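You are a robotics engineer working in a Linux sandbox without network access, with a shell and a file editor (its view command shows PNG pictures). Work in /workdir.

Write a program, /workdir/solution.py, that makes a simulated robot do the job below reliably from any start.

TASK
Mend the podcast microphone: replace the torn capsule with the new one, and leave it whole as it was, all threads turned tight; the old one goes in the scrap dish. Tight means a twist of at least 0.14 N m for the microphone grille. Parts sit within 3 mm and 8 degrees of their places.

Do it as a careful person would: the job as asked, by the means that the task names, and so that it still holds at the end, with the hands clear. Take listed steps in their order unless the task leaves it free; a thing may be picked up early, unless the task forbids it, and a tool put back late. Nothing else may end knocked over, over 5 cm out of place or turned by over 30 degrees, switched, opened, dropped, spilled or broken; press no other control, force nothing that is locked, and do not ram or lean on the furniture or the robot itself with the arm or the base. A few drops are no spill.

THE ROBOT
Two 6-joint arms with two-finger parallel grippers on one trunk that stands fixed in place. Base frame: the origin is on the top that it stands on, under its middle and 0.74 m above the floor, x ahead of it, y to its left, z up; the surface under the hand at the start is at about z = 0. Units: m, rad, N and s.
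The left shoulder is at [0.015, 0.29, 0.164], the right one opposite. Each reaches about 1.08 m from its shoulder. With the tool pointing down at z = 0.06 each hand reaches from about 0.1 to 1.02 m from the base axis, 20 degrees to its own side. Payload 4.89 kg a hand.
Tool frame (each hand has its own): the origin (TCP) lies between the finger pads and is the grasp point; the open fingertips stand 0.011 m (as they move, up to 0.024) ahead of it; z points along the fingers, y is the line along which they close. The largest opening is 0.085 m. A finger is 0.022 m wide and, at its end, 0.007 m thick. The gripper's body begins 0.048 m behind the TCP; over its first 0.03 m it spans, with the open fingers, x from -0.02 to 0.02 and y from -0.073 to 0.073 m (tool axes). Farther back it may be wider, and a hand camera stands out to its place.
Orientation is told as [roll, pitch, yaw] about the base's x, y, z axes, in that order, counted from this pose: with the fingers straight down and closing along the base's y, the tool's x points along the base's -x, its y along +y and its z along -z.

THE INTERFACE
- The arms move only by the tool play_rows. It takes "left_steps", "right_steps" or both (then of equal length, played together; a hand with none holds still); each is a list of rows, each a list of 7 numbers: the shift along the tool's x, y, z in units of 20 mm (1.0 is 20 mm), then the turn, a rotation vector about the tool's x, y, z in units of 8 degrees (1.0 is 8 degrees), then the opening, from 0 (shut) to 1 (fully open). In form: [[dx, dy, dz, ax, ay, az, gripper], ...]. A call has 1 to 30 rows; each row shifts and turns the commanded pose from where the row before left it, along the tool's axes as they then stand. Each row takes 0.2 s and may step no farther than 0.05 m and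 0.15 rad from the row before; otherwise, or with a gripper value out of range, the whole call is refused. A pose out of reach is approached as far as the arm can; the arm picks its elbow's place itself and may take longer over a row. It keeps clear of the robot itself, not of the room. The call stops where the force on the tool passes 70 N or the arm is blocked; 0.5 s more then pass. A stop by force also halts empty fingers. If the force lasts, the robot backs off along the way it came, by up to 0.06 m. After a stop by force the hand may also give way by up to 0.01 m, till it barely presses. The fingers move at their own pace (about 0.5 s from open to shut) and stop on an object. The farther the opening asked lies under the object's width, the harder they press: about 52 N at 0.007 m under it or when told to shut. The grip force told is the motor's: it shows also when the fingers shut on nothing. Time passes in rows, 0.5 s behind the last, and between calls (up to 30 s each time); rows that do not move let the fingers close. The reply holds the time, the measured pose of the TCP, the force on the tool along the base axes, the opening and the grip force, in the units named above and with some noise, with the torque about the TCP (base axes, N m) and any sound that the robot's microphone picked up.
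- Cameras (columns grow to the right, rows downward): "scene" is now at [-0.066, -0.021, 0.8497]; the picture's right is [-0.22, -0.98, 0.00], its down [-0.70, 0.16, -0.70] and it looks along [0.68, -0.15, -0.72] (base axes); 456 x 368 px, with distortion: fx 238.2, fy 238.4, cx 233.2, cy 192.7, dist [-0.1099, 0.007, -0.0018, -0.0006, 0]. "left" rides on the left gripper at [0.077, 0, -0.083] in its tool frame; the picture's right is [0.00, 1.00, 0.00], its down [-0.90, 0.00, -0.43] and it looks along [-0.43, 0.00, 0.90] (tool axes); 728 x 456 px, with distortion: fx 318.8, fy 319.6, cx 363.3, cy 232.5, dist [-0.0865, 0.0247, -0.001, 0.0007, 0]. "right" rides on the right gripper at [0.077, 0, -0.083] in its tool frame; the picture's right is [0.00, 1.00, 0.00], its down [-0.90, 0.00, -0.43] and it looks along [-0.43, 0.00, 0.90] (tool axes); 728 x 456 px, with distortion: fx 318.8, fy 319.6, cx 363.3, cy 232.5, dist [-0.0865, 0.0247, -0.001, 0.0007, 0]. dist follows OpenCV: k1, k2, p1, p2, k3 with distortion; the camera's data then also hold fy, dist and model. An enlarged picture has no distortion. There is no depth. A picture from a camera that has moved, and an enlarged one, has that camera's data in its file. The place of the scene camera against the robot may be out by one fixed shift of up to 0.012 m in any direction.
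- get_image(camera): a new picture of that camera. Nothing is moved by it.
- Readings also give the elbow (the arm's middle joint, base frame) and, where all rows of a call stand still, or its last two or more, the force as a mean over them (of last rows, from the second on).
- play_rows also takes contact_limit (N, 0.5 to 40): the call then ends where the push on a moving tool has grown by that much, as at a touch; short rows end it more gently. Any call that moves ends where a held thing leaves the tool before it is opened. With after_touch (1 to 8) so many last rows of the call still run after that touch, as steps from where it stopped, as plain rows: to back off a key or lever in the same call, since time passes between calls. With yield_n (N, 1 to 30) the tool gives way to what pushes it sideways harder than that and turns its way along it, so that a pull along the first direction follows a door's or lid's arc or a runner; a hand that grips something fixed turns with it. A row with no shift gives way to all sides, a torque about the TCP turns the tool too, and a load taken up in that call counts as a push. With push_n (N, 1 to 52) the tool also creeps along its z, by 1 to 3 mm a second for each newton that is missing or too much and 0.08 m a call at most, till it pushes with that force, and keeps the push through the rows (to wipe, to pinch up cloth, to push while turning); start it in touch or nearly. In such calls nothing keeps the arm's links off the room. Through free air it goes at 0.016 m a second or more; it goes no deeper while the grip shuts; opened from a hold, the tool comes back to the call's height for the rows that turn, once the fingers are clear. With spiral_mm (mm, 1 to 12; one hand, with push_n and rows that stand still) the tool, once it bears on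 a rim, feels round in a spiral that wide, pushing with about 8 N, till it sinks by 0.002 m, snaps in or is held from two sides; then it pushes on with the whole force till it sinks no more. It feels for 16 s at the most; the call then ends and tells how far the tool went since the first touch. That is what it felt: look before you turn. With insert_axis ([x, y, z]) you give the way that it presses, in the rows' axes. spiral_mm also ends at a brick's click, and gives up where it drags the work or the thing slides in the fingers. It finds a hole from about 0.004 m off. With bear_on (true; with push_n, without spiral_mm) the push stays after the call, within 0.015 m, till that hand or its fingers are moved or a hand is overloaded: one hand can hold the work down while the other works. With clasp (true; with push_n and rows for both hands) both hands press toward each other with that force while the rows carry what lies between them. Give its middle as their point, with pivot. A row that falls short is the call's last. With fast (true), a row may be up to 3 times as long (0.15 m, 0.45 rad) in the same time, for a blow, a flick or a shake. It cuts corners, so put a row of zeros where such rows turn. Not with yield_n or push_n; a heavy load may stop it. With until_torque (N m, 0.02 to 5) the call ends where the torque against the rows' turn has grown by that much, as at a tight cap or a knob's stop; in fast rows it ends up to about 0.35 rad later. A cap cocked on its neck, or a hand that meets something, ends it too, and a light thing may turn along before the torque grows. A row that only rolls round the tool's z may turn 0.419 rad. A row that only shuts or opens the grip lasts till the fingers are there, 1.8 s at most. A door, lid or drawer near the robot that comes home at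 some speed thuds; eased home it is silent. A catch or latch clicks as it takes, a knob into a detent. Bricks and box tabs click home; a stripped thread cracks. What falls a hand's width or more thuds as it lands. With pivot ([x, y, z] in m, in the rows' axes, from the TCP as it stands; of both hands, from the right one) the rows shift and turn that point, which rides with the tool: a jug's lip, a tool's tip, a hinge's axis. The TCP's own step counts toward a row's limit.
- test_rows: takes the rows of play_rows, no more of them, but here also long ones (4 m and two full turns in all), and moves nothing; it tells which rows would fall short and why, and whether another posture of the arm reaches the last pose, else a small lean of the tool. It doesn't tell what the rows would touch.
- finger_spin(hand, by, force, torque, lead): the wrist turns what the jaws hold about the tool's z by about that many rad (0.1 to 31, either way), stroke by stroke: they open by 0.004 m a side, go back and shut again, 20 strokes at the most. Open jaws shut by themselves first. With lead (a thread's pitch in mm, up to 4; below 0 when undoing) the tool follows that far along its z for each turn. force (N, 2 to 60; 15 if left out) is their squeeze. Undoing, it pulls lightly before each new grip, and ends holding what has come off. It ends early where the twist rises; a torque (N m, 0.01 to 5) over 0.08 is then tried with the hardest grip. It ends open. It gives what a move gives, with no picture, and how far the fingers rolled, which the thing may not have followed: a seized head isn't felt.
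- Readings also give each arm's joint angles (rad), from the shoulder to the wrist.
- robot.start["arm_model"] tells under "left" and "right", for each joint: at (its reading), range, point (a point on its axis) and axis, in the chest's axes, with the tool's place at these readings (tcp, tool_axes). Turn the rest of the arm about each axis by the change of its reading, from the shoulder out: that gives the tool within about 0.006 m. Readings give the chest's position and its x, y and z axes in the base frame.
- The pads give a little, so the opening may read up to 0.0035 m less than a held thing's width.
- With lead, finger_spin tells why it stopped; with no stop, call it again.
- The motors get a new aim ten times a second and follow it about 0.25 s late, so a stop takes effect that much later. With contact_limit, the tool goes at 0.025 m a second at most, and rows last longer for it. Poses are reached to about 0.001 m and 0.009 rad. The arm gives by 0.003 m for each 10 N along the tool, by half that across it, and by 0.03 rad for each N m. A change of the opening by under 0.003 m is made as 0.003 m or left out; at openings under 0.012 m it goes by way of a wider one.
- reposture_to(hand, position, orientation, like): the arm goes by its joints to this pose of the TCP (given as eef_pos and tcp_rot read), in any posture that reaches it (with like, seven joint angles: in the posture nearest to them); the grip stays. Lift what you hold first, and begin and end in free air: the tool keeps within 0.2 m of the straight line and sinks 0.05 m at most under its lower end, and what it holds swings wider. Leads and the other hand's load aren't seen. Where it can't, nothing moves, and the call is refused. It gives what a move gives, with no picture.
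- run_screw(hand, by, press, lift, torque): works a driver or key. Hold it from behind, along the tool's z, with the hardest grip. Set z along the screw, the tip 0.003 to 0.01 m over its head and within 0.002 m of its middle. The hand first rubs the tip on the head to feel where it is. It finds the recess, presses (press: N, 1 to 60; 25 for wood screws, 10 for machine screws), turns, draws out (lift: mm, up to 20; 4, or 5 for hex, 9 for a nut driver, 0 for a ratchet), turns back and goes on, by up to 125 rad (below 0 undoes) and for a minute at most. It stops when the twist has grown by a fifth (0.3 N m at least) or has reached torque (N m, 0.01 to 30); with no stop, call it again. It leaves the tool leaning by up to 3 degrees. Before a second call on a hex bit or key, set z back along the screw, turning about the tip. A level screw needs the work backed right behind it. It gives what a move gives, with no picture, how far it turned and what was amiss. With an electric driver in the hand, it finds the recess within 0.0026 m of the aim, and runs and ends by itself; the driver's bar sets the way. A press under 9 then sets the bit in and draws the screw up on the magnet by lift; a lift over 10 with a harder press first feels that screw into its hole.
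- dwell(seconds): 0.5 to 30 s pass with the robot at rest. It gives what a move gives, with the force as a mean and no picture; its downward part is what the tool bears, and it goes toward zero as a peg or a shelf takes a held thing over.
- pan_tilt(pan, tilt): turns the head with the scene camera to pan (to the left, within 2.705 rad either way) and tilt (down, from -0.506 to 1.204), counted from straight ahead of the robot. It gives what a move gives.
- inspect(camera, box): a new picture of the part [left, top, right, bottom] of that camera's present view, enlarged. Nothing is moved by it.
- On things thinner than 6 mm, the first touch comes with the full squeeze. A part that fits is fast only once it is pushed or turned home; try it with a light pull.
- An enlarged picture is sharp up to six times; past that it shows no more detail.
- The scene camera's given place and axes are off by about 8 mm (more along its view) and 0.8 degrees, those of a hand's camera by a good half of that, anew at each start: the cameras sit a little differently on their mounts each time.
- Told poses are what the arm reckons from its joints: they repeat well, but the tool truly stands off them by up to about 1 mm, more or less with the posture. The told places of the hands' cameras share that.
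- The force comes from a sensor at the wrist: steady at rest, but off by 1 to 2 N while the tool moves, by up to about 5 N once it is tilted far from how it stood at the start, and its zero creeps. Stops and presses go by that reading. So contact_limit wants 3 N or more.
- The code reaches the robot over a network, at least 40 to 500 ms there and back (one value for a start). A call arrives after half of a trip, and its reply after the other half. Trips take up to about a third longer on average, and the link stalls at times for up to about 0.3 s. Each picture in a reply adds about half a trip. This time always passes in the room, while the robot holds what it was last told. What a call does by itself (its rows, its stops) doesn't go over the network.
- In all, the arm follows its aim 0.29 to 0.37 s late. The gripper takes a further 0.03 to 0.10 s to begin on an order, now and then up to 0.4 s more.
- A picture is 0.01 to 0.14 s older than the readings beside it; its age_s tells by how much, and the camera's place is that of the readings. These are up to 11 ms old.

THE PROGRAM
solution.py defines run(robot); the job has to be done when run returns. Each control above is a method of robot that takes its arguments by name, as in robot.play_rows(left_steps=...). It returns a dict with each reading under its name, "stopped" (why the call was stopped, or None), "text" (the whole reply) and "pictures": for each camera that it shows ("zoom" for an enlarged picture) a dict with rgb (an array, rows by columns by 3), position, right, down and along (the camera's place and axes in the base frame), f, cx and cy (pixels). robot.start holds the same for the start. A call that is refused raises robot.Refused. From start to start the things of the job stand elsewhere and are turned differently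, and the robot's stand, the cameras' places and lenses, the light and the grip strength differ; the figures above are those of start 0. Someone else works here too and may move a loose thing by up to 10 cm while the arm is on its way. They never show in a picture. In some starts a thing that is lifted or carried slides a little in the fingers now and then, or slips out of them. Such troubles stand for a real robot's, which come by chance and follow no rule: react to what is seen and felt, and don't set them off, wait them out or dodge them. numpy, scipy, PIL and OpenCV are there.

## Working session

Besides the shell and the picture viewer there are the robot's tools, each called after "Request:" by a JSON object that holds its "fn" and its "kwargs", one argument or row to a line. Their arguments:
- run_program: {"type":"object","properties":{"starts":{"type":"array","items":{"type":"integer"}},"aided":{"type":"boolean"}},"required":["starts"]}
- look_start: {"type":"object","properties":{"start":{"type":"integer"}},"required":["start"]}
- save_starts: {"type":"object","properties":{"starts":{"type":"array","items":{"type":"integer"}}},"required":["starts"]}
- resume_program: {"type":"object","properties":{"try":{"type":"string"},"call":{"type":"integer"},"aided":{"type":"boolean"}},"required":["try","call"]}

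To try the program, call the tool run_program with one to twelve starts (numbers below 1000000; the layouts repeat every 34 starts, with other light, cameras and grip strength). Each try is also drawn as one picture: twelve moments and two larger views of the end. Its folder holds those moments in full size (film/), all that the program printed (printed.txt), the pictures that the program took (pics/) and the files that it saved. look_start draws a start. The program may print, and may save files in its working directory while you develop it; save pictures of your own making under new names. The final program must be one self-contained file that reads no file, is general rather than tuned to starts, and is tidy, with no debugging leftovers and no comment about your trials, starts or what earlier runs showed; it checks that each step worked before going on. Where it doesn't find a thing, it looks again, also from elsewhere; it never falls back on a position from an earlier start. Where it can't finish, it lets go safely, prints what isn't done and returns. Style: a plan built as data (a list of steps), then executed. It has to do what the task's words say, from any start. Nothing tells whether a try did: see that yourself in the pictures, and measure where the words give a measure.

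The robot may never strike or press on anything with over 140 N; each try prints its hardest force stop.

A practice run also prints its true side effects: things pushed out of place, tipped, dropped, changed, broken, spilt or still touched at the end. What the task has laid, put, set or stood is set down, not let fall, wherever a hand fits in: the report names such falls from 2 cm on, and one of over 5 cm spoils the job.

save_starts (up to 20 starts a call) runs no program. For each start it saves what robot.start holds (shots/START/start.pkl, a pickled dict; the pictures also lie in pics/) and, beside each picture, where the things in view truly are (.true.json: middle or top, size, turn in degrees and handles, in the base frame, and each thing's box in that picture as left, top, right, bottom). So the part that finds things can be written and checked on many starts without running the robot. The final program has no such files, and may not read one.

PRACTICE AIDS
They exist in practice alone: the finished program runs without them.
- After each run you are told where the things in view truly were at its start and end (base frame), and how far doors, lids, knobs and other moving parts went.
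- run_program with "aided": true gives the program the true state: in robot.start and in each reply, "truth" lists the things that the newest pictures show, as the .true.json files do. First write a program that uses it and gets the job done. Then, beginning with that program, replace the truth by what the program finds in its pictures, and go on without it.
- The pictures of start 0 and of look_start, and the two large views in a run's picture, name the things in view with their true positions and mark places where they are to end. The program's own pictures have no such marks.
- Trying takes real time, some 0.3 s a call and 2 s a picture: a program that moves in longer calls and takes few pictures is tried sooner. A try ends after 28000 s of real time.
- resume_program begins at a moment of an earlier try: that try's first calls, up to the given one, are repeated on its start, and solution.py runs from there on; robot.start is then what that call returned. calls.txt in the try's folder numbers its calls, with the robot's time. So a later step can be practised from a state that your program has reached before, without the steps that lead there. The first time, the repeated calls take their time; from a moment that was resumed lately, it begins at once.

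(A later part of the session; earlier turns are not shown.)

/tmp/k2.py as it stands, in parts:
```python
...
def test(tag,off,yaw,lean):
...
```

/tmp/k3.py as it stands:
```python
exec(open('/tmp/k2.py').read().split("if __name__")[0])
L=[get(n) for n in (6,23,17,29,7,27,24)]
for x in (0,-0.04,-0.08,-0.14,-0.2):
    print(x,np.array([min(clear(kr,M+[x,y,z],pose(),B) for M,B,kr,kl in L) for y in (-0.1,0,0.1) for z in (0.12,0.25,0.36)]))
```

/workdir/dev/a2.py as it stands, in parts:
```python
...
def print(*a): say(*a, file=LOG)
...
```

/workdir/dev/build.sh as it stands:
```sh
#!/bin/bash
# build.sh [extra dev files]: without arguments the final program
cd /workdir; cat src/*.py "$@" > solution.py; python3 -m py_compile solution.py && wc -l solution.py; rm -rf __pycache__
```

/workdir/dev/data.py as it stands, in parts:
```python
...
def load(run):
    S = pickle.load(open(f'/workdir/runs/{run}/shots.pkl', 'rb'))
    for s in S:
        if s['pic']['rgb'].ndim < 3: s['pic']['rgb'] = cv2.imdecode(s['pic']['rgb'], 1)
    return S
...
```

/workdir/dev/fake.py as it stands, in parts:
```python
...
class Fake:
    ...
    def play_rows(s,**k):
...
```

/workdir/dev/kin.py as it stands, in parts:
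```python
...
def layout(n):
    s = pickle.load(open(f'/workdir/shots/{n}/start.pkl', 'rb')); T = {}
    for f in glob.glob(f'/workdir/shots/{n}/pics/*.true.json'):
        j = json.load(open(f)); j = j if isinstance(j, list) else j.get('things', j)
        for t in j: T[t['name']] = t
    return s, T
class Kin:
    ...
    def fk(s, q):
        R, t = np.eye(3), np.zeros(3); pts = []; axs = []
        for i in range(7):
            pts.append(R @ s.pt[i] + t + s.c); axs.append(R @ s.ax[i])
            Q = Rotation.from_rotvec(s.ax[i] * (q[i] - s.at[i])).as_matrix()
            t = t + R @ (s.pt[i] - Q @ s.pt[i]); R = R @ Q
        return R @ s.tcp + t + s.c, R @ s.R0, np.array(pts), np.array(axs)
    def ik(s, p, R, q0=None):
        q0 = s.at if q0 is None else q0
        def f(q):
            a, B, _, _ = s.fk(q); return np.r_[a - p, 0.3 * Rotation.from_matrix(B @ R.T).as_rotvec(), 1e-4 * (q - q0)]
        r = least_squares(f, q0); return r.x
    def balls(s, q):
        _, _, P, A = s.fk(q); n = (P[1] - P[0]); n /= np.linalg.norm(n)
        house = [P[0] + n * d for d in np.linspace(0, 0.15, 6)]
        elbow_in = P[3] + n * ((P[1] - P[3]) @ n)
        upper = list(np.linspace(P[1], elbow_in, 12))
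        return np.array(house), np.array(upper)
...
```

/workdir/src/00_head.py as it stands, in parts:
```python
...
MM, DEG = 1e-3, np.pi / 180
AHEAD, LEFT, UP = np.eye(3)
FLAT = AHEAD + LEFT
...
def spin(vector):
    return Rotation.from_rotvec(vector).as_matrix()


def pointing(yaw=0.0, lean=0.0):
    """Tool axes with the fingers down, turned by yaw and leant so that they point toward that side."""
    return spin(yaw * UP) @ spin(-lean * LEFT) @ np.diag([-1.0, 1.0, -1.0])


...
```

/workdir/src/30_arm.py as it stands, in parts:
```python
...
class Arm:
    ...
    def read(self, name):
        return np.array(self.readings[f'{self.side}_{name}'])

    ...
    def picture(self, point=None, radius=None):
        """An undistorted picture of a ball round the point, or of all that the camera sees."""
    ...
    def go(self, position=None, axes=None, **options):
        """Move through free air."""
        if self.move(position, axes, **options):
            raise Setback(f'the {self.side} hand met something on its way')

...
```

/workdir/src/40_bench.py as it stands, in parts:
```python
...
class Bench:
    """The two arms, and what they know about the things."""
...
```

Request:
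{"fn": "run_program", "kwargs": {
  "starts": [54],
  "aided": true
}}

```text
start 54: the program ran to its end; ended at 514 s after 358 calls; force stops 0; side effects: none; picture: runs/030_start54/film.png
truly, at the start (base frame, m): foam windscreen middle [0.54, -0.065, 0.164], turned 90.0 degrees; new capsule middle [0.57, 0.135, 0.045], turned 90.0 degrees; microphone grille middle [0.54, -0.065, 0.153], turned 90.0 degrees; scrap dish top [0.56, -0.265, 0.014], turned 90.0 degrees; scrap dish middle [0.56, -0.265, 0.021], turned 90.0 degrees; microphone leaflet middle [0.181, -0.002, 0.133], turned 93.0 degrees; podcast microphone middle [0.54, -0.065, 0.074], turned 90.0 degrees
truly, at the end (base frame, m): foam windscreen middle [0.541, -0.065, 0.164], turned 5.0 degrees; new capsule middle [0.542, -0.065, 0.151], turned 91.0 degrees; microphone grille middle [0.542, -0.065, 0.153], turned 100.0 degrees; torn capsule middle [0.556, -0.262, 0.02], turned -160.0 degrees; scrap dish top [0.56, -0.265, 0.014], turned 90.0 degrees; podcast microphone middle [0.542, -0.065, 0.074], turned 91.0 degrees; podcast microphone tray middle [0.47, -0.065, 0.016], turned 90.0 degrees; scrap dish middle [0.56, -0.265, 0.021], turned 90.0 degrees; microphone leaflet middle [0.181, -0.002, 0.133], turned 93.0 degrees
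The microphone is mended.
```

```bash
cd /workdir; cat > dev/exp_peek.py <<'E'
def run(robot):
    r = robot.play_rows(right_steps=[[0, 0, 0, 0, 0, 0, min(robot.start['right_gripper_width'] / 0.085, 1)]])
    T = {t['name']: t for t in r['truth'] if 'centre' in t}
    print(r['time'], r['right_eef_pos'], [(n, T[n]['centre'], T[n]['yaw'], T[n]['tilt']) for n in ('microphone grille', 'podcast microphone') if n in T])
E
cp dev/exp_peek.py solution.py
```

```text
(no output)
```

Request:
{"fn": "resume_program", "kwargs": {
  "try": "029_start54",
  "call": 100,
  "aided": true
}}

```text
start 54: the program ran to its end; ended at 158 s after 1 calls; force stops 0; side effects: none; picture: runs/031_start54/film.png
truly, at the start (base frame, m): foam windscreen middle [0.54, -0.065, 0.164], turned 90.0 degrees; new capsule middle [0.57, 0.135, 0.045], turned 90.0 degrees; microphone grille middle [0.54, -0.065, 0.153], turned 90.0 degrees; scrap dish top [0.56, -0.265, 0.014], turned 90.0 degrees; scrap dish middle [0.56, -0.265, 0.021], turned 90.0 degrees; microphone leaflet middle [0.181, -0.002, 0.133], turned 93.0 degrees; podcast microphone middle [0.54, -0.065, 0.074], turned 90.0 degrees
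truly, at the end (base frame, m): foam windscreen middle [0.397, -0.17, 0.042], turned 0.0 degrees; new capsule middle [0.57, 0.135, 0.045], turned 90.0 degrees; microphone grille middle [0.54, -0.065, 0.156], turned -111.0 degrees; scrap dish top [0.56, -0.265, 0.014], turned 90.0 degrees; podcast microphone middle [0.54, -0.065, 0.074], turned 90.0 degrees; podcast microphone tray middle [0.47, -0.065, 0.016], turned 90.0 degrees; scrap dish middle [0.56, -0.265, 0.021], turned 90.0 degrees; microphone leaflet middle [0.181, -0.002, 0.133], turned 93.0 degrees
157.9 [0.5396, -0.0648, 0.1675] [('microphone grille', [0.54, -0.065, 0.156], -111.0, 0), ('podcast microphone', [0.54, -0.065, 0.074], 90.0, 0)]
```

Request:
{"fn": "resume_program", "kwargs": {
  "try": "029_start54",
  "call": 150,
  "aided": true
}}

```text
start 54: the program ran to its end; ended at 226 s after 1 calls; force stops 0; side effects: none; picture: runs/032_start54/film.png
truly, at the start (base frame, m): foam windscreen middle [0.54, -0.065, 0.164], turned 90.0 degrees; new capsule middle [0.57, 0.135, 0.045], turned 90.0 degrees; microphone grille middle [0.54, -0.065, 0.153], turned 90.0 degrees; scrap dish top [0.56, -0.265, 0.014], turned 90.0 degrees; scrap dish middle [0.56, -0.265, 0.021], turned 90.0 degrees; microphone leaflet middle [0.181, -0.002, 0.133], turned 93.0 degrees; podcast microphone middle [0.54, -0.065, 0.074], turned 90.0 degrees
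truly, at the end (base frame, m): inner pop screen middle [0.393, 0.039, 0.035], turned 104.0 degrees; foam windscreen middle [0.397, -0.17, 0.042], turned 0.0 degrees; new capsule middle [0.57, 0.135, 0.045], turned 90.0 degrees; microphone grille middle [0.394, -0.072, 0.043], turned 28.0 degrees; scrap dish top [0.56, -0.265, 0.014], turned 90.0 degrees; microphone leaflet middle [0.181, -0.002, 0.133], turned 93.0 degrees; podcast microphone middle [0.538, -0.065, 0.074], turned 99.0 degrees; podcast microphone tray middle [0.47, -0.065, 0.016], turned 90.0 degrees; scrap dish middle [0.56, -0.265, 0.021], turned 90.0 degrees
226.3 [0.3925, 0.0396, 0.2492] [('microphone grille', [0.394, -0.072, 0.043], 28.0, 0), ('podcast microphone', [0.538, -0.065, 0.074], 99.0, 0)]
```

```bash
cd /workdir; awk 'NR>140{printf "%s:%d%s ", $1,$2,($4=="inspect"?"i":"")}' runs/029_start54/calls.txt
```

```text
141:210 142:210i 143:214 144:215 145:217 146:217i 147:217i 148:221 149:222 150:224 151:225 152:225i 153:228 154:229 155:231 156:232 157:233 158:233i 159:235 160:237 161:238 162:238i 163:238i 164:243 165:244 166:248 167:249 168:250 169:251 170:251i 171:252i 172:255 173:258 174:259 175:260 176:261 177:262 178:263 179:264 180:265 181:267 182:268 183:272 184:273 185:273i 186:275 187:276 188:278 189:279 190:280 191:281 192:282 193:282i 194:291 195:292 196:298 197:299 198:299i 199:300 200:301 201:301i 202:306 203:308 204:309 205:311 206:313 207:314 208:314i 209:314i 210:317 211:319 212:320 213:320i 214:320i 215:322 216:323 217:323i 218:323i 219:326 220:327 221:328 222:329 223:330 224:331 225:333 226:334 227:335 228:336 229:338 230:339 231:340 232:341 233:342 234:344 235:345 236:345i 237:345i 238:349 239:351 240:352 241:352i 242:354 243:355 244:355i 245:359 246:360 247:361 248:363 249:365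 250:366 251:366i 252:367i 253:371 254:372 255:373 256:373i 257:373i 258:376 259:377 260:377i 261:377i 262:380 263:381 264:384 265:385 266:386 267:387 268:388 269:388i 270:388i 271:391 272:392 273:393i 274:395 275:396 276:396i 277:399 278:400 279:402 280:404 281:406 282:407 283:407i 284:408 285:409 286:409i 287:410i 288:412 289:413 290:413i 291:413i 292:416 293:417 294:421 295:422 296:424 297:425 298:426 299:427 300:428 301:429 302:436 303:437 304:440 305:441 306:442 307:443 308:445 309:446 310:451 311:452 312:455 313:456 314:457 315:458 316:460 317:461 318:466 319:467 320:471 321:472 322:473 323:474 324:475 325:477 326:479 327:480 328:482 329:483 330:484 331:485 332:487 333:488 334:489 335:491 336:492 337:493 338:494 339:495 340:500 341:500i 342:500i 343:503 344:505 345:505i 346:507 347:508 348:508i 349:511 350:512 351:513 352:515 353:517 354:518 355:519 356:519i 357:521 358:522 359:522i 360:522i 361:524 362:525 363:525i 364:525i 365:528 366:530 367:531 368:532 369:533 370:534 371:534i 372:534i 373:537 374:539 
```

Request:
{"fn": "resume_program", "kwargs": {
  "try": "029_start54",
  "call": 118,
  "aided": true
}}

```text
start 54: the program ran to its end; ended at 180 s after 1 calls; force stops 0; side effects: none; picture: runs/033_start54/film.png
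truly, at the start (base frame, m): foam windscreen middle [0.54, -0.065, 0.164], turned 90.0 degrees; new capsule middle [0.57, 0.135, 0.045], turned 90.0 degrees; microphone grille middle [0.54, -0.065, 0.153], turned 90.0 degrees; scrap dish top [0.56, -0.265, 0.014], turned 90.0 degrees; scrap dish middle [0.56, -0.265, 0.021], turned 90.0 degrees; microphone leaflet middle [0.181, -0.002, 0.133], turned 93.0 degrees; podcast microphone middle [0.54, -0.065, 0.074], turned 90.0 degrees
truly, at the end (base frame, m): foam windscreen middle [0.397, -0.17, 0.042], turned 0.0 degrees; new capsule middle [0.57, 0.135, 0.045], turned 90.0 degrees; microphone grille middle [0.538, -0.065, 0.156], turned -104.0 degrees; scrap dish top [0.56, -0.265, 0.014], turned 90.0 degrees; podcast microphone middle [0.538, -0.065, 0.074], turned 99.0 degrees; podcast microphone tray middle [0.47, -0.065, 0.016], turned 90.0 degrees; scrap dish middle [0.56, -0.265, 0.021], turned 90.0 degrees; microphone leaflet middle [0.181, -0.002, 0.133], turned 93.0 degrees
179.7 [0.5384, -0.0652, 0.2388] [('microphone grille', [0.538, -0.065, 0.156], -104.0, 0), ('podcast microphone', [0.538, -0.065, 0.074], 99.0, 0)]
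```

```bash
cd /workdir; cp dev/solution_029.py solution.py; cat dev/kin.py; cat /tmp/k2.py; ls shots | head -50 | tr '\n' ' '
```

```text
import pickle, json, glob, numpy as np
from scipy.spatial.transform import Rotation
from scipy.optimize import least_squares
DOWN = np.diag([-1.0, 1.0, -1.0])
def pose(yaw=0.0, pitch=0.0, roll=0.0): return Rotation.from_euler('xyz', [roll, pitch, yaw]).as_matrix() @ DOWN
def layout(n):
    s = pickle.load(open(f'/workdir/shots/{n}/start.pkl', 'rb')); T = {}
    for f in glob.glob(f'/workdir/shots/{n}/pics/*.true.json'):
        j = json.load(open(f)); j = j if isinstance(j, list) else j.get('things', j)
        for t in j: T[t['name']] = t
    return s, T
class Kin:
    def __init__(s, st, side):
        m = st['arm_model'][side]; s.at = np.array(m['at']); s.ax = np.array(m['axis']); s.pt = np.array(m['point']); s.tcp = np.array(m['tcp']); s.R0 = np.array(m['tool_axes']).T
        s.c = np.array(st['chest position']); s.side = side
    def fk(s, q):
        R, t = np.eye(3), np.zeros(3); pts = []; axs = []
        for i in range(7):
            pts.append(R @ s.pt[i] + t + s.c); axs.append(R @ s.ax[i])
            Q = Rotation.from_rotvec(s.ax[i] * (q[i] - s.at[i])).as_matrix()
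            t = t + R @ (s.pt[i] - Q @ s.pt[i]); R = R @ Q
        return R @ s.tcp + t + s.c, R @ s.R0, np.array(pts), np.array(axs)
    def ik(s, p, R, q0=None):
        q0 = s.at if q0 is None else q0
        def f(q):
            a, B, _, _ = s.fk(q); return np.r_[a - p, 0.3 * Rotation.from_matrix(B @ R.T).as_rotvec(), 1e-4 * (q - q0)]
        r = least_squares(f, q0); return r.x
    def balls(s, q):
        _, _, P, A = s.fk(q); n = (P[1] - P[0]); n /= np.linalg.norm(n)
        house = [P[0] + n * d for d in np.linspace(0, 0.15, 6)]
        elbow_in = P[3] + n * ((P[1] - P[3]) @ n)
        upper = list(np.linspace(P[1], elbow_in, 12))
        return np.array(house), np.array(upper)
def clearance(balls, leaf, r=0.06):
    c = np.array(leaf['centre']); sz = np.array(leaf['size']); a = np.radians(leaf['yaw'])
    d = (balls - c) @ Rotation.from_euler('z', a).as_matrix()
    return (np.linalg.norm(np.maximum(np.abs(d) - sz / 2, 0), axis=1) - r).min()
if __name__ == '__main__':
    for n in range(34):
        s, T = layout(n); l = T.get('microphone leaflet'); m = T.get('podcast microphone') or T.get('foam windscreen')
        out = [n, m['centre'][:2], l and (l['centre'], l['size'], l['yaw']), np.round(s['chest position'], 3).tolist()]
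        for side in ('right', 'left'):
            k = Kin(s, side); out += [round(k.at[0], 2), l and round(clearance(k.balls(k.at)[0], l), 3)]
        print(*out)
import sys; sys.path.insert(0,'/workdir/dev')
from kin import *
exec(open('/workdir/src/00_head.py').read())
np.set_printoptions(precision=0,suppress=True,linewidth=200)
L=[layout(n) for n in range(34)]; L=[(s,T) for s,T in L if 'microphone leaflet' in T]
def test(tag,off,yaw,lean):
    res=[]
    for s,T in L[::2]:
        m=np.array((T.get('podcast microphone') or T.get('foam windscreen'))['centre']); k=Kin(s,'right'); q=k.at
        for f in (0.25,0.5,0.75,1): q=k.ik(m*FLAT+off,pointing(f*yaw*DEG,f*lean*DEG),q)
        h,u=k.balls(q); p,R,P,A=k.fk(q); l=T['microphone leaflet']
        fore=np.linspace(P[3],P[4],10); wr=np.vstack([np.linspace(P[4],P[5],4),np.linspace(P[5],P[6],4),np.linspace(P[6],p-0.1*R[:,2],4)])
        res.append([clearance(h,l)*1e3,clearance(u,l)*1e3,clearance(fore,l,0.045)*1e3,clearance(wr,l,0.045)*1e3,P[4:,2].min()*1e3,q[0]/DEG,q[5]/DEG,q[6]/DEG,np.linalg.norm(p-m*FLAT-off)*1e3])
    res=np.array(res); print(f'{tag:10s}{off} {yaw} {lean}'.ljust(42),res.min(0)[:5],res[:,5:].mean(0))
    return P,p
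np.set_printoptions(precision=2,suppress=True,linewidth=200)
print('house upper fore wrist lowz | q0 q5 q6 err')
for y in (-0.105,0,0.105): test('park',np.array([-0.14,y,0.045]),0,0)
test('spare',np.array([0.025,0.2,0.06]),0,30); test('dish',np.array([0.02,-0.2,0.04]),115,-30); test('mic',np.array([0,0,0.16]),0,30)
for yaw in (90,-90,60,-60,120):
  for y in (-0.15,0.15):
    for lean in (-45,45): P,p=test('flip',np.array([-0.14,y,0.04]),yaw,lean)
print(P-p)
0 1 10 11 12 13 14 15 16 17 18 19 2 20 21 22 23 24 25 26 27 28 29 3 30 31 32 33 4 5 6 7 8 9 
```

```bash
cd /workdir; sed -e '/^for y in (-0.105/,$d' /tmp/k2.py > dev/k3.py; cat >> dev/k3.py <<'E'
np.set_printoptions(precision=0,suppress=True,linewidth=200)
test('park',np.array([-0.14,-0.105,0.045]),0,0); test('park',np.array([-0.14,0.105,0.045]),0,0); test('spare',np.array([0.025,0.2,0.06]),0,30); test('dish',np.array([0.02,-0.2,0.04]),115,-30)
for off,yaw in (((-0.11,0.27),90),((-0.11,0.27),105),((-0.11,0.2),90),((-0.11,-0.12),90),((-0.11,-0.2),90),((-0.11,-0.2),110),((-0.10,0.10),-90),((-0.10,-0.27),-90),((0.03,0.11),180),((0.03,-0.31),180),((-0.11,0.11),180),((-0.11,-0.11),180),((-0.11,-0.11),150)):
    P,p=test('flip',np.array([*off,0.045]),yaw,-70*1) if 0 else test('flip',np.array([*off,0.045]),yaw+180-360*(yaw>0),-70)
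    print('      wrist pts',((P[4:]-p)*1e3).round().tolist())
E
timeout 550 python3 dev/k3.py
```

```text
house upper fore wrist lowz | q0 q5 q6 err
park      [-0. -0.  0.] 0 0                [-35. -40.  25.  -2. 187.] [18. 90. 18.  0.]
park      [-0.  0.  0.] 0 0                [  8. -15.  68.  14. 187.] [38. 90. 38.  0.]
spare     [0. 0. 0.] 0 30                  [ 14. -39.  64.  62. 183.] [ 42. 110.  38.   0.]
dish      [ 0. -0.  0.] 115 -30            [-35. -60.  76. 100. 163.] [  16.  120. -100.    0.]
flip      [-0.  0.  0.] -90 -70            [ -3. -60.  38.  70.  44.] [ 32.  37. 151.   0.]
      wrist pts [[26.0, -363.0, -1.0], [-45.0, -258.0, -1.0], [-0.0, -133.0, 49.0]]
flip      [-0.  0.  0.] -75 -70            [ -6. -60.  53. 108.  65.] [ 29.  25. 126.   0.]
      wrist pts [[59.0, -369.0, 21.0], [-8.0, -261.0, 21.0], [34.0, -129.0, 49.0]]
flip      [-0.  0.  0.] -90 -70            [-17. -60.  41.  62.  48.] [ 25.  32. 144.   0.]
      wrist pts [[6.0, -368.0, 4.0], [-54.0, -256.0, 4.0], [-0.0, -133.0, 49.0]]
flip      [-0. -0.  0.] -90 -70            [-60. -60.  75.  32.  94.] [-15.  25.  53.   0.]
      wrist pts [[-111.0, -336.0, 128.0], [-88.0, -211.0, 128.0], [-0.0, -133.0, 49.0]]
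flip      [-0. -0.  0.] -90 -70            [-60. -60. 127.  87.  94.] [-26.  32.  36.   0.]
      wrist pts [[-112.0, -320.0, 154.0], [-65.0, -202.0, 154.0], [-0.0, -133.0, 49.0]]
flip      [-0. -0.  0.] -70 -70            [-60. -60. 151. 143.  94.] [-20.  44.  22.   0.]
      wrist pts [[-8.0, -321.0, 168.0], [28.0, -199.0, 168.0], [46.0, -125.0, 49.0]]
flip      [-0.  0.  0.] 90 -70             [ 18. -60. -31. 121.  94.] [ 49. 128. -17.   0.]
      wrist pts [[71.0, 114.0, 173.0], [-27.0, 195.0, 173.0], [0.0, 133.0, 49.0]]
flip      [-0. -0.  0.] 90 -70             [-21. -60.  56.  69.  94.] [ 23. 150. -39.   0.]
      wrist pts [[-0.0, 86.0, 160.0], [-57.0, 199.0, 160.0], [0.0, 133.0, 49.0]]
flip      [0. 0. 0.] 0 -70                 [-16. -60.  79. 303.  97.] [22. 66. 10. 40.]
      wrist pts [[225.0, -157.0, 191.0], [174.0, -41.0, 191.0], [128.0, -13.0, 61.0]]
flip      [ 0. -0.  0.] 0 -70              [-60. -60. 139. 345.  94.] [-5. 95. -2.  0.]
      wrist pts [[187.0, -125.0, 177.0], [193.0, 2.0, 177.0], [133.0, -0.0, 49.0]]
flip      [-0.  0.  0.] 0 -70              [ -8. -60.  52. 209.  94.] [27. 65. 10.  0.]
      wrist pts [[256.0, -130.0, 175.0], [194.0, -19.0, 175.0], [133.0, -0.0, 49.0]]
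flip      [-0. -0.  0.] 0 -70              [-43. -60. 124. 209.  94.] [11. 80.  4.  0.]
      wrist pts [[223.0, -132.0, 176.0], [193.0, -8.0, 176.0], [133.0, -0.0, 49.0]]
flip      [-0. -0.  0.] -30 -70            [-60. -60. 145. 197.  94.] [ 1. 61. 12.  0.]
      wrist pts [[166.0, -243.0, 174.0], [157.0, -117.0, 174.0], [116.0, -67.0, 49.0]]
```

```bash
cd /workdir; cat > dev/exp_leaf.py <<'E'

def run(robot):
    import pickle
    bench = Bench(robot); h = bench.helper
    h.go(np.array([0.5, 0.45, 0.36]), pointing(-90 * DEG))
    h.go(np.array([0.42, 0.42, 0.25]), pointing(-115 * DEG, 45 * DEG), rest=1)
    p = h.picture(); pickle.dump(p, open('leaf.pkl', 'wb')); cv2.imwrite('leaf.png', p['rgb'][..., ::-1])
E
dev/build.sh dev/exp_leaf.py
```

```text
1309 solution.py
```

Request:
{"fn": "run_program", "kwargs": {
  "starts": [54],
  "aided": true
}}

```text
start 54: the program ran to its end; ended at 6 s after 3 calls; force stops 0; side effects: none; picture: runs/034_start54/film.png
truly, at the start (base frame, m): foam windscreen middle [0.54, -0.065, 0.164], turned 90.0 degrees; new capsule middle [0.57, 0.135, 0.045], turned 90.0 degrees; microphone grille middle [0.54, -0.065, 0.153], turned 90.0 degrees; scrap dish top [0.56, -0.265, 0.014], turned 90.0 degrees; scrap dish middle [0.56, -0.265, 0.021], turned 90.0 degrees; microphone leaflet middle [0.181, -0.002, 0.133], turned 93.0 degrees; podcast microphone middle [0.54, -0.065, 0.074], turned 90.0 degrees
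truly, at the end (base frame, m): foam windscreen middle [0.54, -0.065, 0.164], turned 90.0 degrees; new capsule middle [0.57, 0.135, 0.045], turned 90.0 degrees; microphone grille middle [0.54, -0.065, 0.153], turned 90.0 degrees; scrap dish top [0.56, -0.265, 0.014], turned 90.0 degrees; scrap dish middle [0.56, -0.265, 0.021], turned 90.0 degrees
```

View /workdir/runs/034_start54/leaf.png

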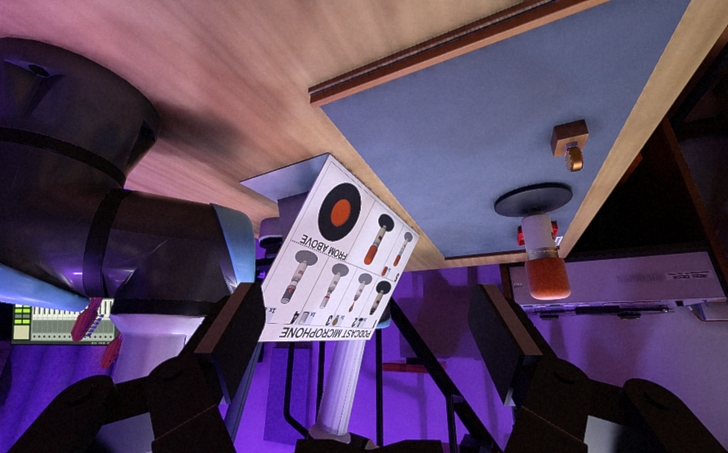

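```bash
cd /workdir; cp dev/solution_029.py solution.py
```

```text
(no output)
```

```bash
cd /workdir; python3 - <<'E'
import pickle,numpy as np
p=pickle.load(open('runs/034_start54/leaf.pkl','rb'))
A=np.array([p['right'],p['down'],p['along']]); o=np.array(p['position'])
def hit(u,v,ax,val):
    d=np.array([(u-p['cx'])/p['f'],(v-p['cy'])/p['f'],1])@A; return (o+d*(val-o[ax])/d[ax]).round(3)
print('foot near',hit(330,153,2,0.0),'foot far',hit(421,228,2,0.0),'plate',hit(239,182,2,0))
print('top near',hit(251,343,1,0.208),hit(260,340,1,0.208),'top far',hit(378,340,1,-0.212),'mid near',hit(262,285,1,0.208))
E
```

```text
foot near [0.262 0.201 0.   ] foot far [ 0.298 -0.186  0.   ] plate [0.069 0.194 0.   ]
top near [0.155 0.208 0.267] [0.17  0.208 0.263] top far [ 0.162 -0.212  0.272] mid near [0.163 0.208 0.191]
```

```bash
cd /workdir; cat > dev/k3.py <<'E'
import sys; sys.path.insert(0,'/workdir/dev')
from kin import *
exec(open('/workdir/src/00_head.py').read())
np.set_printoptions(precision=0,suppress=True,linewidth=200)
L=[layout(n) for n in range(34)]; L=[(s,T) for s,T in L if 'microphone leaflet' in T]
def board(l):
    u,v=np.meshgrid(np.linspace(0,1,28),np.linspace(-0.21,0.21,43)); u,v=u.ravel(),v.ravel()
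    return np.c_[0.096-0.118*u,v,0.265*u]@spin((l['yaw']-90)*DEG*UP).T+np.array(l['centre'])*FLAT
def clear(b,B,r): return (np.linalg.norm(b[:,None]-B,axis=2).min()-r)*1e3
def test(tag,off,yaw,lean):
    res=[]
    for s,T in L:
        m=np.array((T.get('podcast microphone') or T.get('foam windscreen'))['centre']); k=Kin(s,'right'); q=k.at
        for f in (0.33,0.66,1): q=k.ik(m*FLAT+off,pointing(f*yaw*DEG,f*lean*DEG),q)
        h,u=k.balls(q); p,R,P,A=k.fk(q); B=board(T['microphone leaflet'])
        fore=np.linspace(P[3],P[4],10); wr=np.vstack([np.linspace(P[4],P[5],4),np.linspace(P[5],P[6],4),np.linspace(P[6],p-0.1*R[:,2],4)])
        res.append([clear(h,B,0.06),clear(u,B,0.055),clear(fore,B,0.045),clear(wr,B,0.045),P[4:,2].min()*1e3,q[0]/DEG,q[5]/DEG,q[6]/DEG,np.linalg.norm(p-m*FLAT-off)*1e3])
    res=np.array(res); print(f'{tag:6s}{np.round(np.array(off)*1e3)} {yaw} {lean}'.ljust(40),res.min(0)[:5],res[:,5:].mean(0),'wrist',((P[4:6]-p)*1e3).round().tolist())
if __name__=='__main__':
  print('house upper fore wrist lowz | q0 q5 q6 err',len(L))
  test('park',[-0.14,-0.105,0.045],0,0); test('park',[-0.14,0.105,0.045],0,0); test('spare',[0.025,0.2,0.06],0,30); test('dish',[0.02,-0.2,0.04],115,-30)
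  for off,yaw in (((-0.11,-0.12),-90),((-0.11,-0.2),-90),((-0.11,-0.2),-70),((-0.11,-0.11),0),((-0.11,0.11),0),((-0.11,0.11),20),((-0.11,0.15),45),((-0.11,0.15),70),((-0.11,0.15),90)):
    test('flip',[*off,0.045],yaw,-70)
E
timeout 570 python3 dev/k3.py
```

```text
house upper fore wrist lowz | q0 q5 q6 err 15
park  [-140. -105.   45.] 0 0            [ 67.  35.  85.  86. 187.] [17. 90. 17.  0.] wrist [[-46.0, -155.0, 242.0], [-93.0, -37.0, 242.0]]
park  [-140.  105.   45.] 0 0            [ 88.  58. 132. 102. 187.] [38. 90. 38.  0.] wrist [[7.0, -161.0, 242.0], [-76.0, -65.0, 242.0]]
spare [ 25. 200.  60.] 0 30              [ 89.  30. 145. 132. 183.] [ 42. 110.  38.   0.] wrist [[-99.0, -155.0, 171.0], [-187.0, -64.0, 171.0]]
dish  [  20. -200.   40.] 115 -30        [ 67.  -0. 145. 165. 163.] [  15.  119. -101.    0.] wrist [[-104.0, -43.0, 204.0], [-145.0, 77.0, 204.0]]
flip  [-110. -120.   45.] -90 -70        [  2. -46. 114.  92.  94.] [-17.  26.  50.   0.] wrist [[-111.0, -336.0, 128.0], [-88.0, -211.0, 128.0]]
flip  [-110. -200.   45.] -90 -70        [-20. -49. 154. 116.  94.] [-27.  34.  34.   0.] wrist [[-112.0, -320.0, 154.0], [-65.0, -202.0, 154.0]]
flip  [-110. -200.   45.] -70 -70        [ -6. -50. 186. 146.  94.] [-22.  45.  21.   0.] wrist [[-8.0, -321.0, 168.0], [28.0, -199.0, 168.0]]
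flip  [-110. -110.   45.] 0 -70          [ 62. -44. 193. 206.  94.] [11. 80.  4.  0.] wrist [[223.0, -132.0, 176.0], [193.0, -8.0, 176.0]]
flip  [-110.  110.   45.] 0 -70          [ 81. -50. 153. 207.  94.] [27. 65. 10.  0.] wrist [[256.0, -130.0, 175.0], [194.0, -19.0, 175.0]]
flip  [-110.  110.   45.] 20 -70         [ 85. -53. 114. 200.  94.] [32. 78.  4.  2.] wrist [[255.0, -49.0, 178.0], [184.0, 56.0, 178.0]]
flip  [-110.  150.   45.] 45 -70         [ 89. -53.  84. 174.  94.] [41. 94. -2. 22.] wrist [[210.0, 30.0, 193.0], [125.0, 124.0, 193.0]]
flip  [-110.  150.   45.] 70 -70         [ 89. -54.  51. 157.  94.] [ 47. 112.  -9.  17.] wrist [[134.0, 92.0, 189.0], [39.0, 177.0, 189.0]]
flip  [-110.  150.   45.] 90 -70         [ 89. -52.  25. 129.  94.] [ 52. 126. -15.   5.] wrist [[70.0, 113.0, 178.0], [-32.0, 189.0, 178.0]]
```

```bash
cd /workdir; cat > /tmp/k4.py <<'E'
import sys; sys.path.insert(0,'/workdir/dev')
from k3 import *
import k3; k3.L[:]=k3.L
for s,T in L: 
    m=(T.get('podcast microphone') or T.get('foam windscreen'))['centre']; l=T['microphone leaflet']; print(m[:2],l['centre'][:2],l['yaw'],end=' | ')
print()
for y in (-0.22,-0.12,0.12,0.22):
    for lean in (35,-35,-45): test('flip',[-0.10,y,0.04],0,lean)
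for y in (-0.12,0.12,):
  for yaw in (-90,90):
    for lean in (35,-35): test('flip',[-0.10,y,0.04],yaw,lean)
E
timeout 570 python3 /tmp/k4.py
```

```text
[0.59, -0.015] [0.223, -0.093] 90.0 | [0.59, -0.015] [0.205, -0.073] 99.0 | [0.59, -0.115] [0.194, -0.111] 81.0 | [0.54, -0.065] [0.175, -0.01] 93.0 | [0.59, -0.065] [0.194, -0.138] 89.0 | [0.54, -0.065] [0.178, -0.096] 86.0 | [0.59, -0.065] [0.182, -0.11] 83.0 | [0.54, -0.065] [0.182, 0.019] 91.0 | [0.59, -0.015] [0.217, -0.106] 93.0 | [0.59, -0.115] [0.197, -0.125] 99.0 | [0.59, -0.065] [0.192, -0.129] 98.0 | [0.59, -0.015] [0.197, -0.129] 86.0 | [0.59, -0.015] [0.199, -0.065] 97.0 | [0.59, -0.115] [0.239, -0.202] 91.0 | [0.59, -0.015] [0.211, -0.138] 88.0 | 
flip  [-100. -220.   40.] 0 35           [ 36. -29. -12. -39. 156.] [ 2. 91.  2.  0.] wrist [[-199.0, -139.0, 142.0], [-220.0, -14.0, 141.0]]
flip  [-100. -220.   40.] 0 -35          [ 46. -31. 185. 196. 156.] [ 1. 89.  1.  0.] wrist [[68.0, -134.0, 255.0], [57.0, -7.0, 255.0]]
flip  [-100. -220.   40.] 0 -45          [ 46. -41. 197. 204. 140.] [ 1. 89.  1.  0.] wrist [[111.0, -132.0, 242.0], [101.0, -6.0, 242.0]]
flip  [-100. -120.   40.] 0 35           [ 68.  14. -14. -31. 156.] [ 20. 101.  16.   0.] wrist [[-161.0, -151.0, 145.0], [-215.0, -36.0, 145.0]]
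flip  [-100. -120.   40.] 0 -35          [ 61. -11. 192. 198. 156.] [11. 84.  9.  0.] wrist [[90.0, -144.0, 254.0], [59.0, -21.0, 254.0]]
flip  [-100. -120.   40.] 0 -45          [ 61. -25. 201. 206. 140.] [10. 83.  7.  0.] wrist [[132.0, -140.0, 241.0], [102.0, -17.0, 241.0]]
flip  [-100.  120.   40.] 0 35           [ 89.  65.  62. -11. 156.] [ 46. 114.  40.   0.] wrist [[-105.0, -152.0, 156.0], [-199.0, -67.0, 156.0]]
flip  [-100.  120.   40.] 0 -35          [ 84.  -3. 169. 198. 156.] [30. 73. 26.  0.] wrist [[135.0, -153.0, 249.0], [66.0, -47.0, 249.0]]
flip  [-100.  120.   40.] 0 -45          [ 83. -22. 159. 206. 140.] [29. 70. 22.  0.] wrist [[173.0, -148.0, 236.0], [106.0, -40.0, 236.0]]
flip  [-100.  220.   40.] 0 35           [ 89.  67.  74.   2. 156.] [ 52. 117.  47.   0.] wrist [[-91.0, -150.0, 160.0], [-193.0, -75.0, 160.0]]
flip  [-100.  220.   40.] 0 -35          [ 87. -15. 136. 200. 156.] [37. 70. 31.  0.] wrist [[149.0, -154.0, 246.0], [70.0, -55.0, 246.0]]
flip  [-100.  220.   40.] 0 -45          [ 86. -49. 133. 208. 140.] [35. 66. 27.  0.] wrist [[186.0, -148.0, 233.0], [109.0, -47.0, 233.0]]
flip  [-100. -120.   40.] -90 35         [ 82.  38. 134. 124. 156.] [ 29. 120. 124.   0.] wrist [[-13.0, -18.0, 233.0], [-80.0, 89.0, 233.0]]
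flip  [-100. -120.   40.] -90 -35        [ 31. -23.  83.  94. 156.] [-4. 55. 85.  0.] wrist [[-96.0, -269.0, 196.0], [-100.0, -142.0, 196.0]]
flip  [-100. -120.   40.] 90 35          [ 31. -23.  83.  94. 156.] [ -4.  55. -95.   0.] wrist [[-96.0, -269.0, 196.0], [-100.0, -142.0, 196.0]]
flip  [-100. -120.   40.] 90 -35         [ 82.  38. 134. 124. 156.] [ 29. 120. -56.   0.] wrist [[-13.0, -18.0, 233.0], [-80.0, 89.0, 233.0]]
flip  [-100.  120.   40.] -90 35         [ 89.  37. 139. 143. 156.] [ 46. 114. 141.   0.] wrist [[33.0, -13.0, 244.0], [-60.0, 74.0, 244.0]]
flip  [-100.  120.   40.] -90 -35        [ 78.  19. 117. 101. 156.] [ 25.  59. 120.   0.] wrist [[-23.0, -296.0, 167.0], [-83.0, -184.0, 167.0]]
flip  [-100.  120.   40.] 90 35          [ 78.  19. 117. 101. 156.] [ 25.  59. -60.   0.] wrist [[-23.0, -296.0, 167.0], [-83.0, -184.0, 167.0]]
flip  [-100.  120.   40.] 90 -35         [ 89.  37. 139. 143. 156.] [ 46. 114. -39.   0.] wrist [[33.0, -13.0, 244.0], [-60.0, 74.0, 244.0]]
```

```bash
cd /workdir; python3 - <<'E'
import pickle,cv2,numpy as np
V=pickle.load(open('/tmp/views_028_start41.pkl','rb'))
ims=[]
for v in V:
    if 44<=v['ov']<=55:
        im=cv2.imdecode(v['pic']['rgb'],1); p=v['pic']; t=v['truth']['inner pop screen']
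        q=np.array([p['right'],p['down'],p['along']])@(np.array(t['centre'])-p['position']); u,w=p['f']*q[:2]/q[2]+[p['cx'],p['cy']]
        h=p['f']*0.07/q[2]; print(v['who'],v['ov'],round(u),round(w),round(h),t)
        M=np.array([[200/h,0,200-u*200/h],[0,200/h,200-w*200/h]]); ims.append(cv2.warpAffine(im,M,(400,400),flags=cv2.INTER_CUBIC)[...,::-1])
cv2.imwrite('/tmp/s.png',np.hstack(ims[:4]))
E
```

```text
['pick_up'] 44 126 510 255 {'name': 'inner pop screen', 'centre': [0.486, 0.038, 0.029], 'size': [0.038, 0.038, 0.05], 'yaw': -153.0, 'tilt': 90, 'foot_top_z': [0.004, 0.055]}
['find', 'seek'] 45 368 135 54 {'name': 'inner pop screen', 'centre': [0.486, 0.038, 0.029], 'size': [0.038, 0.038, 0.05], 'yaw': -153.0, 'tilt': 90, 'foot_top_z': [0.004, 0.055]}
['review', 'pick_up'] 47 377 173 74 {'name': 'inner pop screen', 'centre': [0.486, 0.038, 0.029], 'size': [0.038, 0.038, 0.05], 'yaw': -153.0, 'tilt': 90, 'foot_top_z': [0.004, 0.055]}
['find', 'seek'] 52 368 136 54 {'name': 'inner pop screen', 'centre': [0.486, 0.038, 0.029], 'size': [0.038, 0.038, 0.05], 'yaw': -153.0, 'tilt': 90, 'foot_top_z': [0.004, 0.055]}
['review', 'pick_up'] 54 357 183 72 {'name': 'inner pop screen', 'centre': [0.486, 0.038, 0.029], 'size': [0.038, 0.038, 0.05], 'yaw': -153.0, 'tilt': 90, 'foot_top_z': [0.004, 0.055]}
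```

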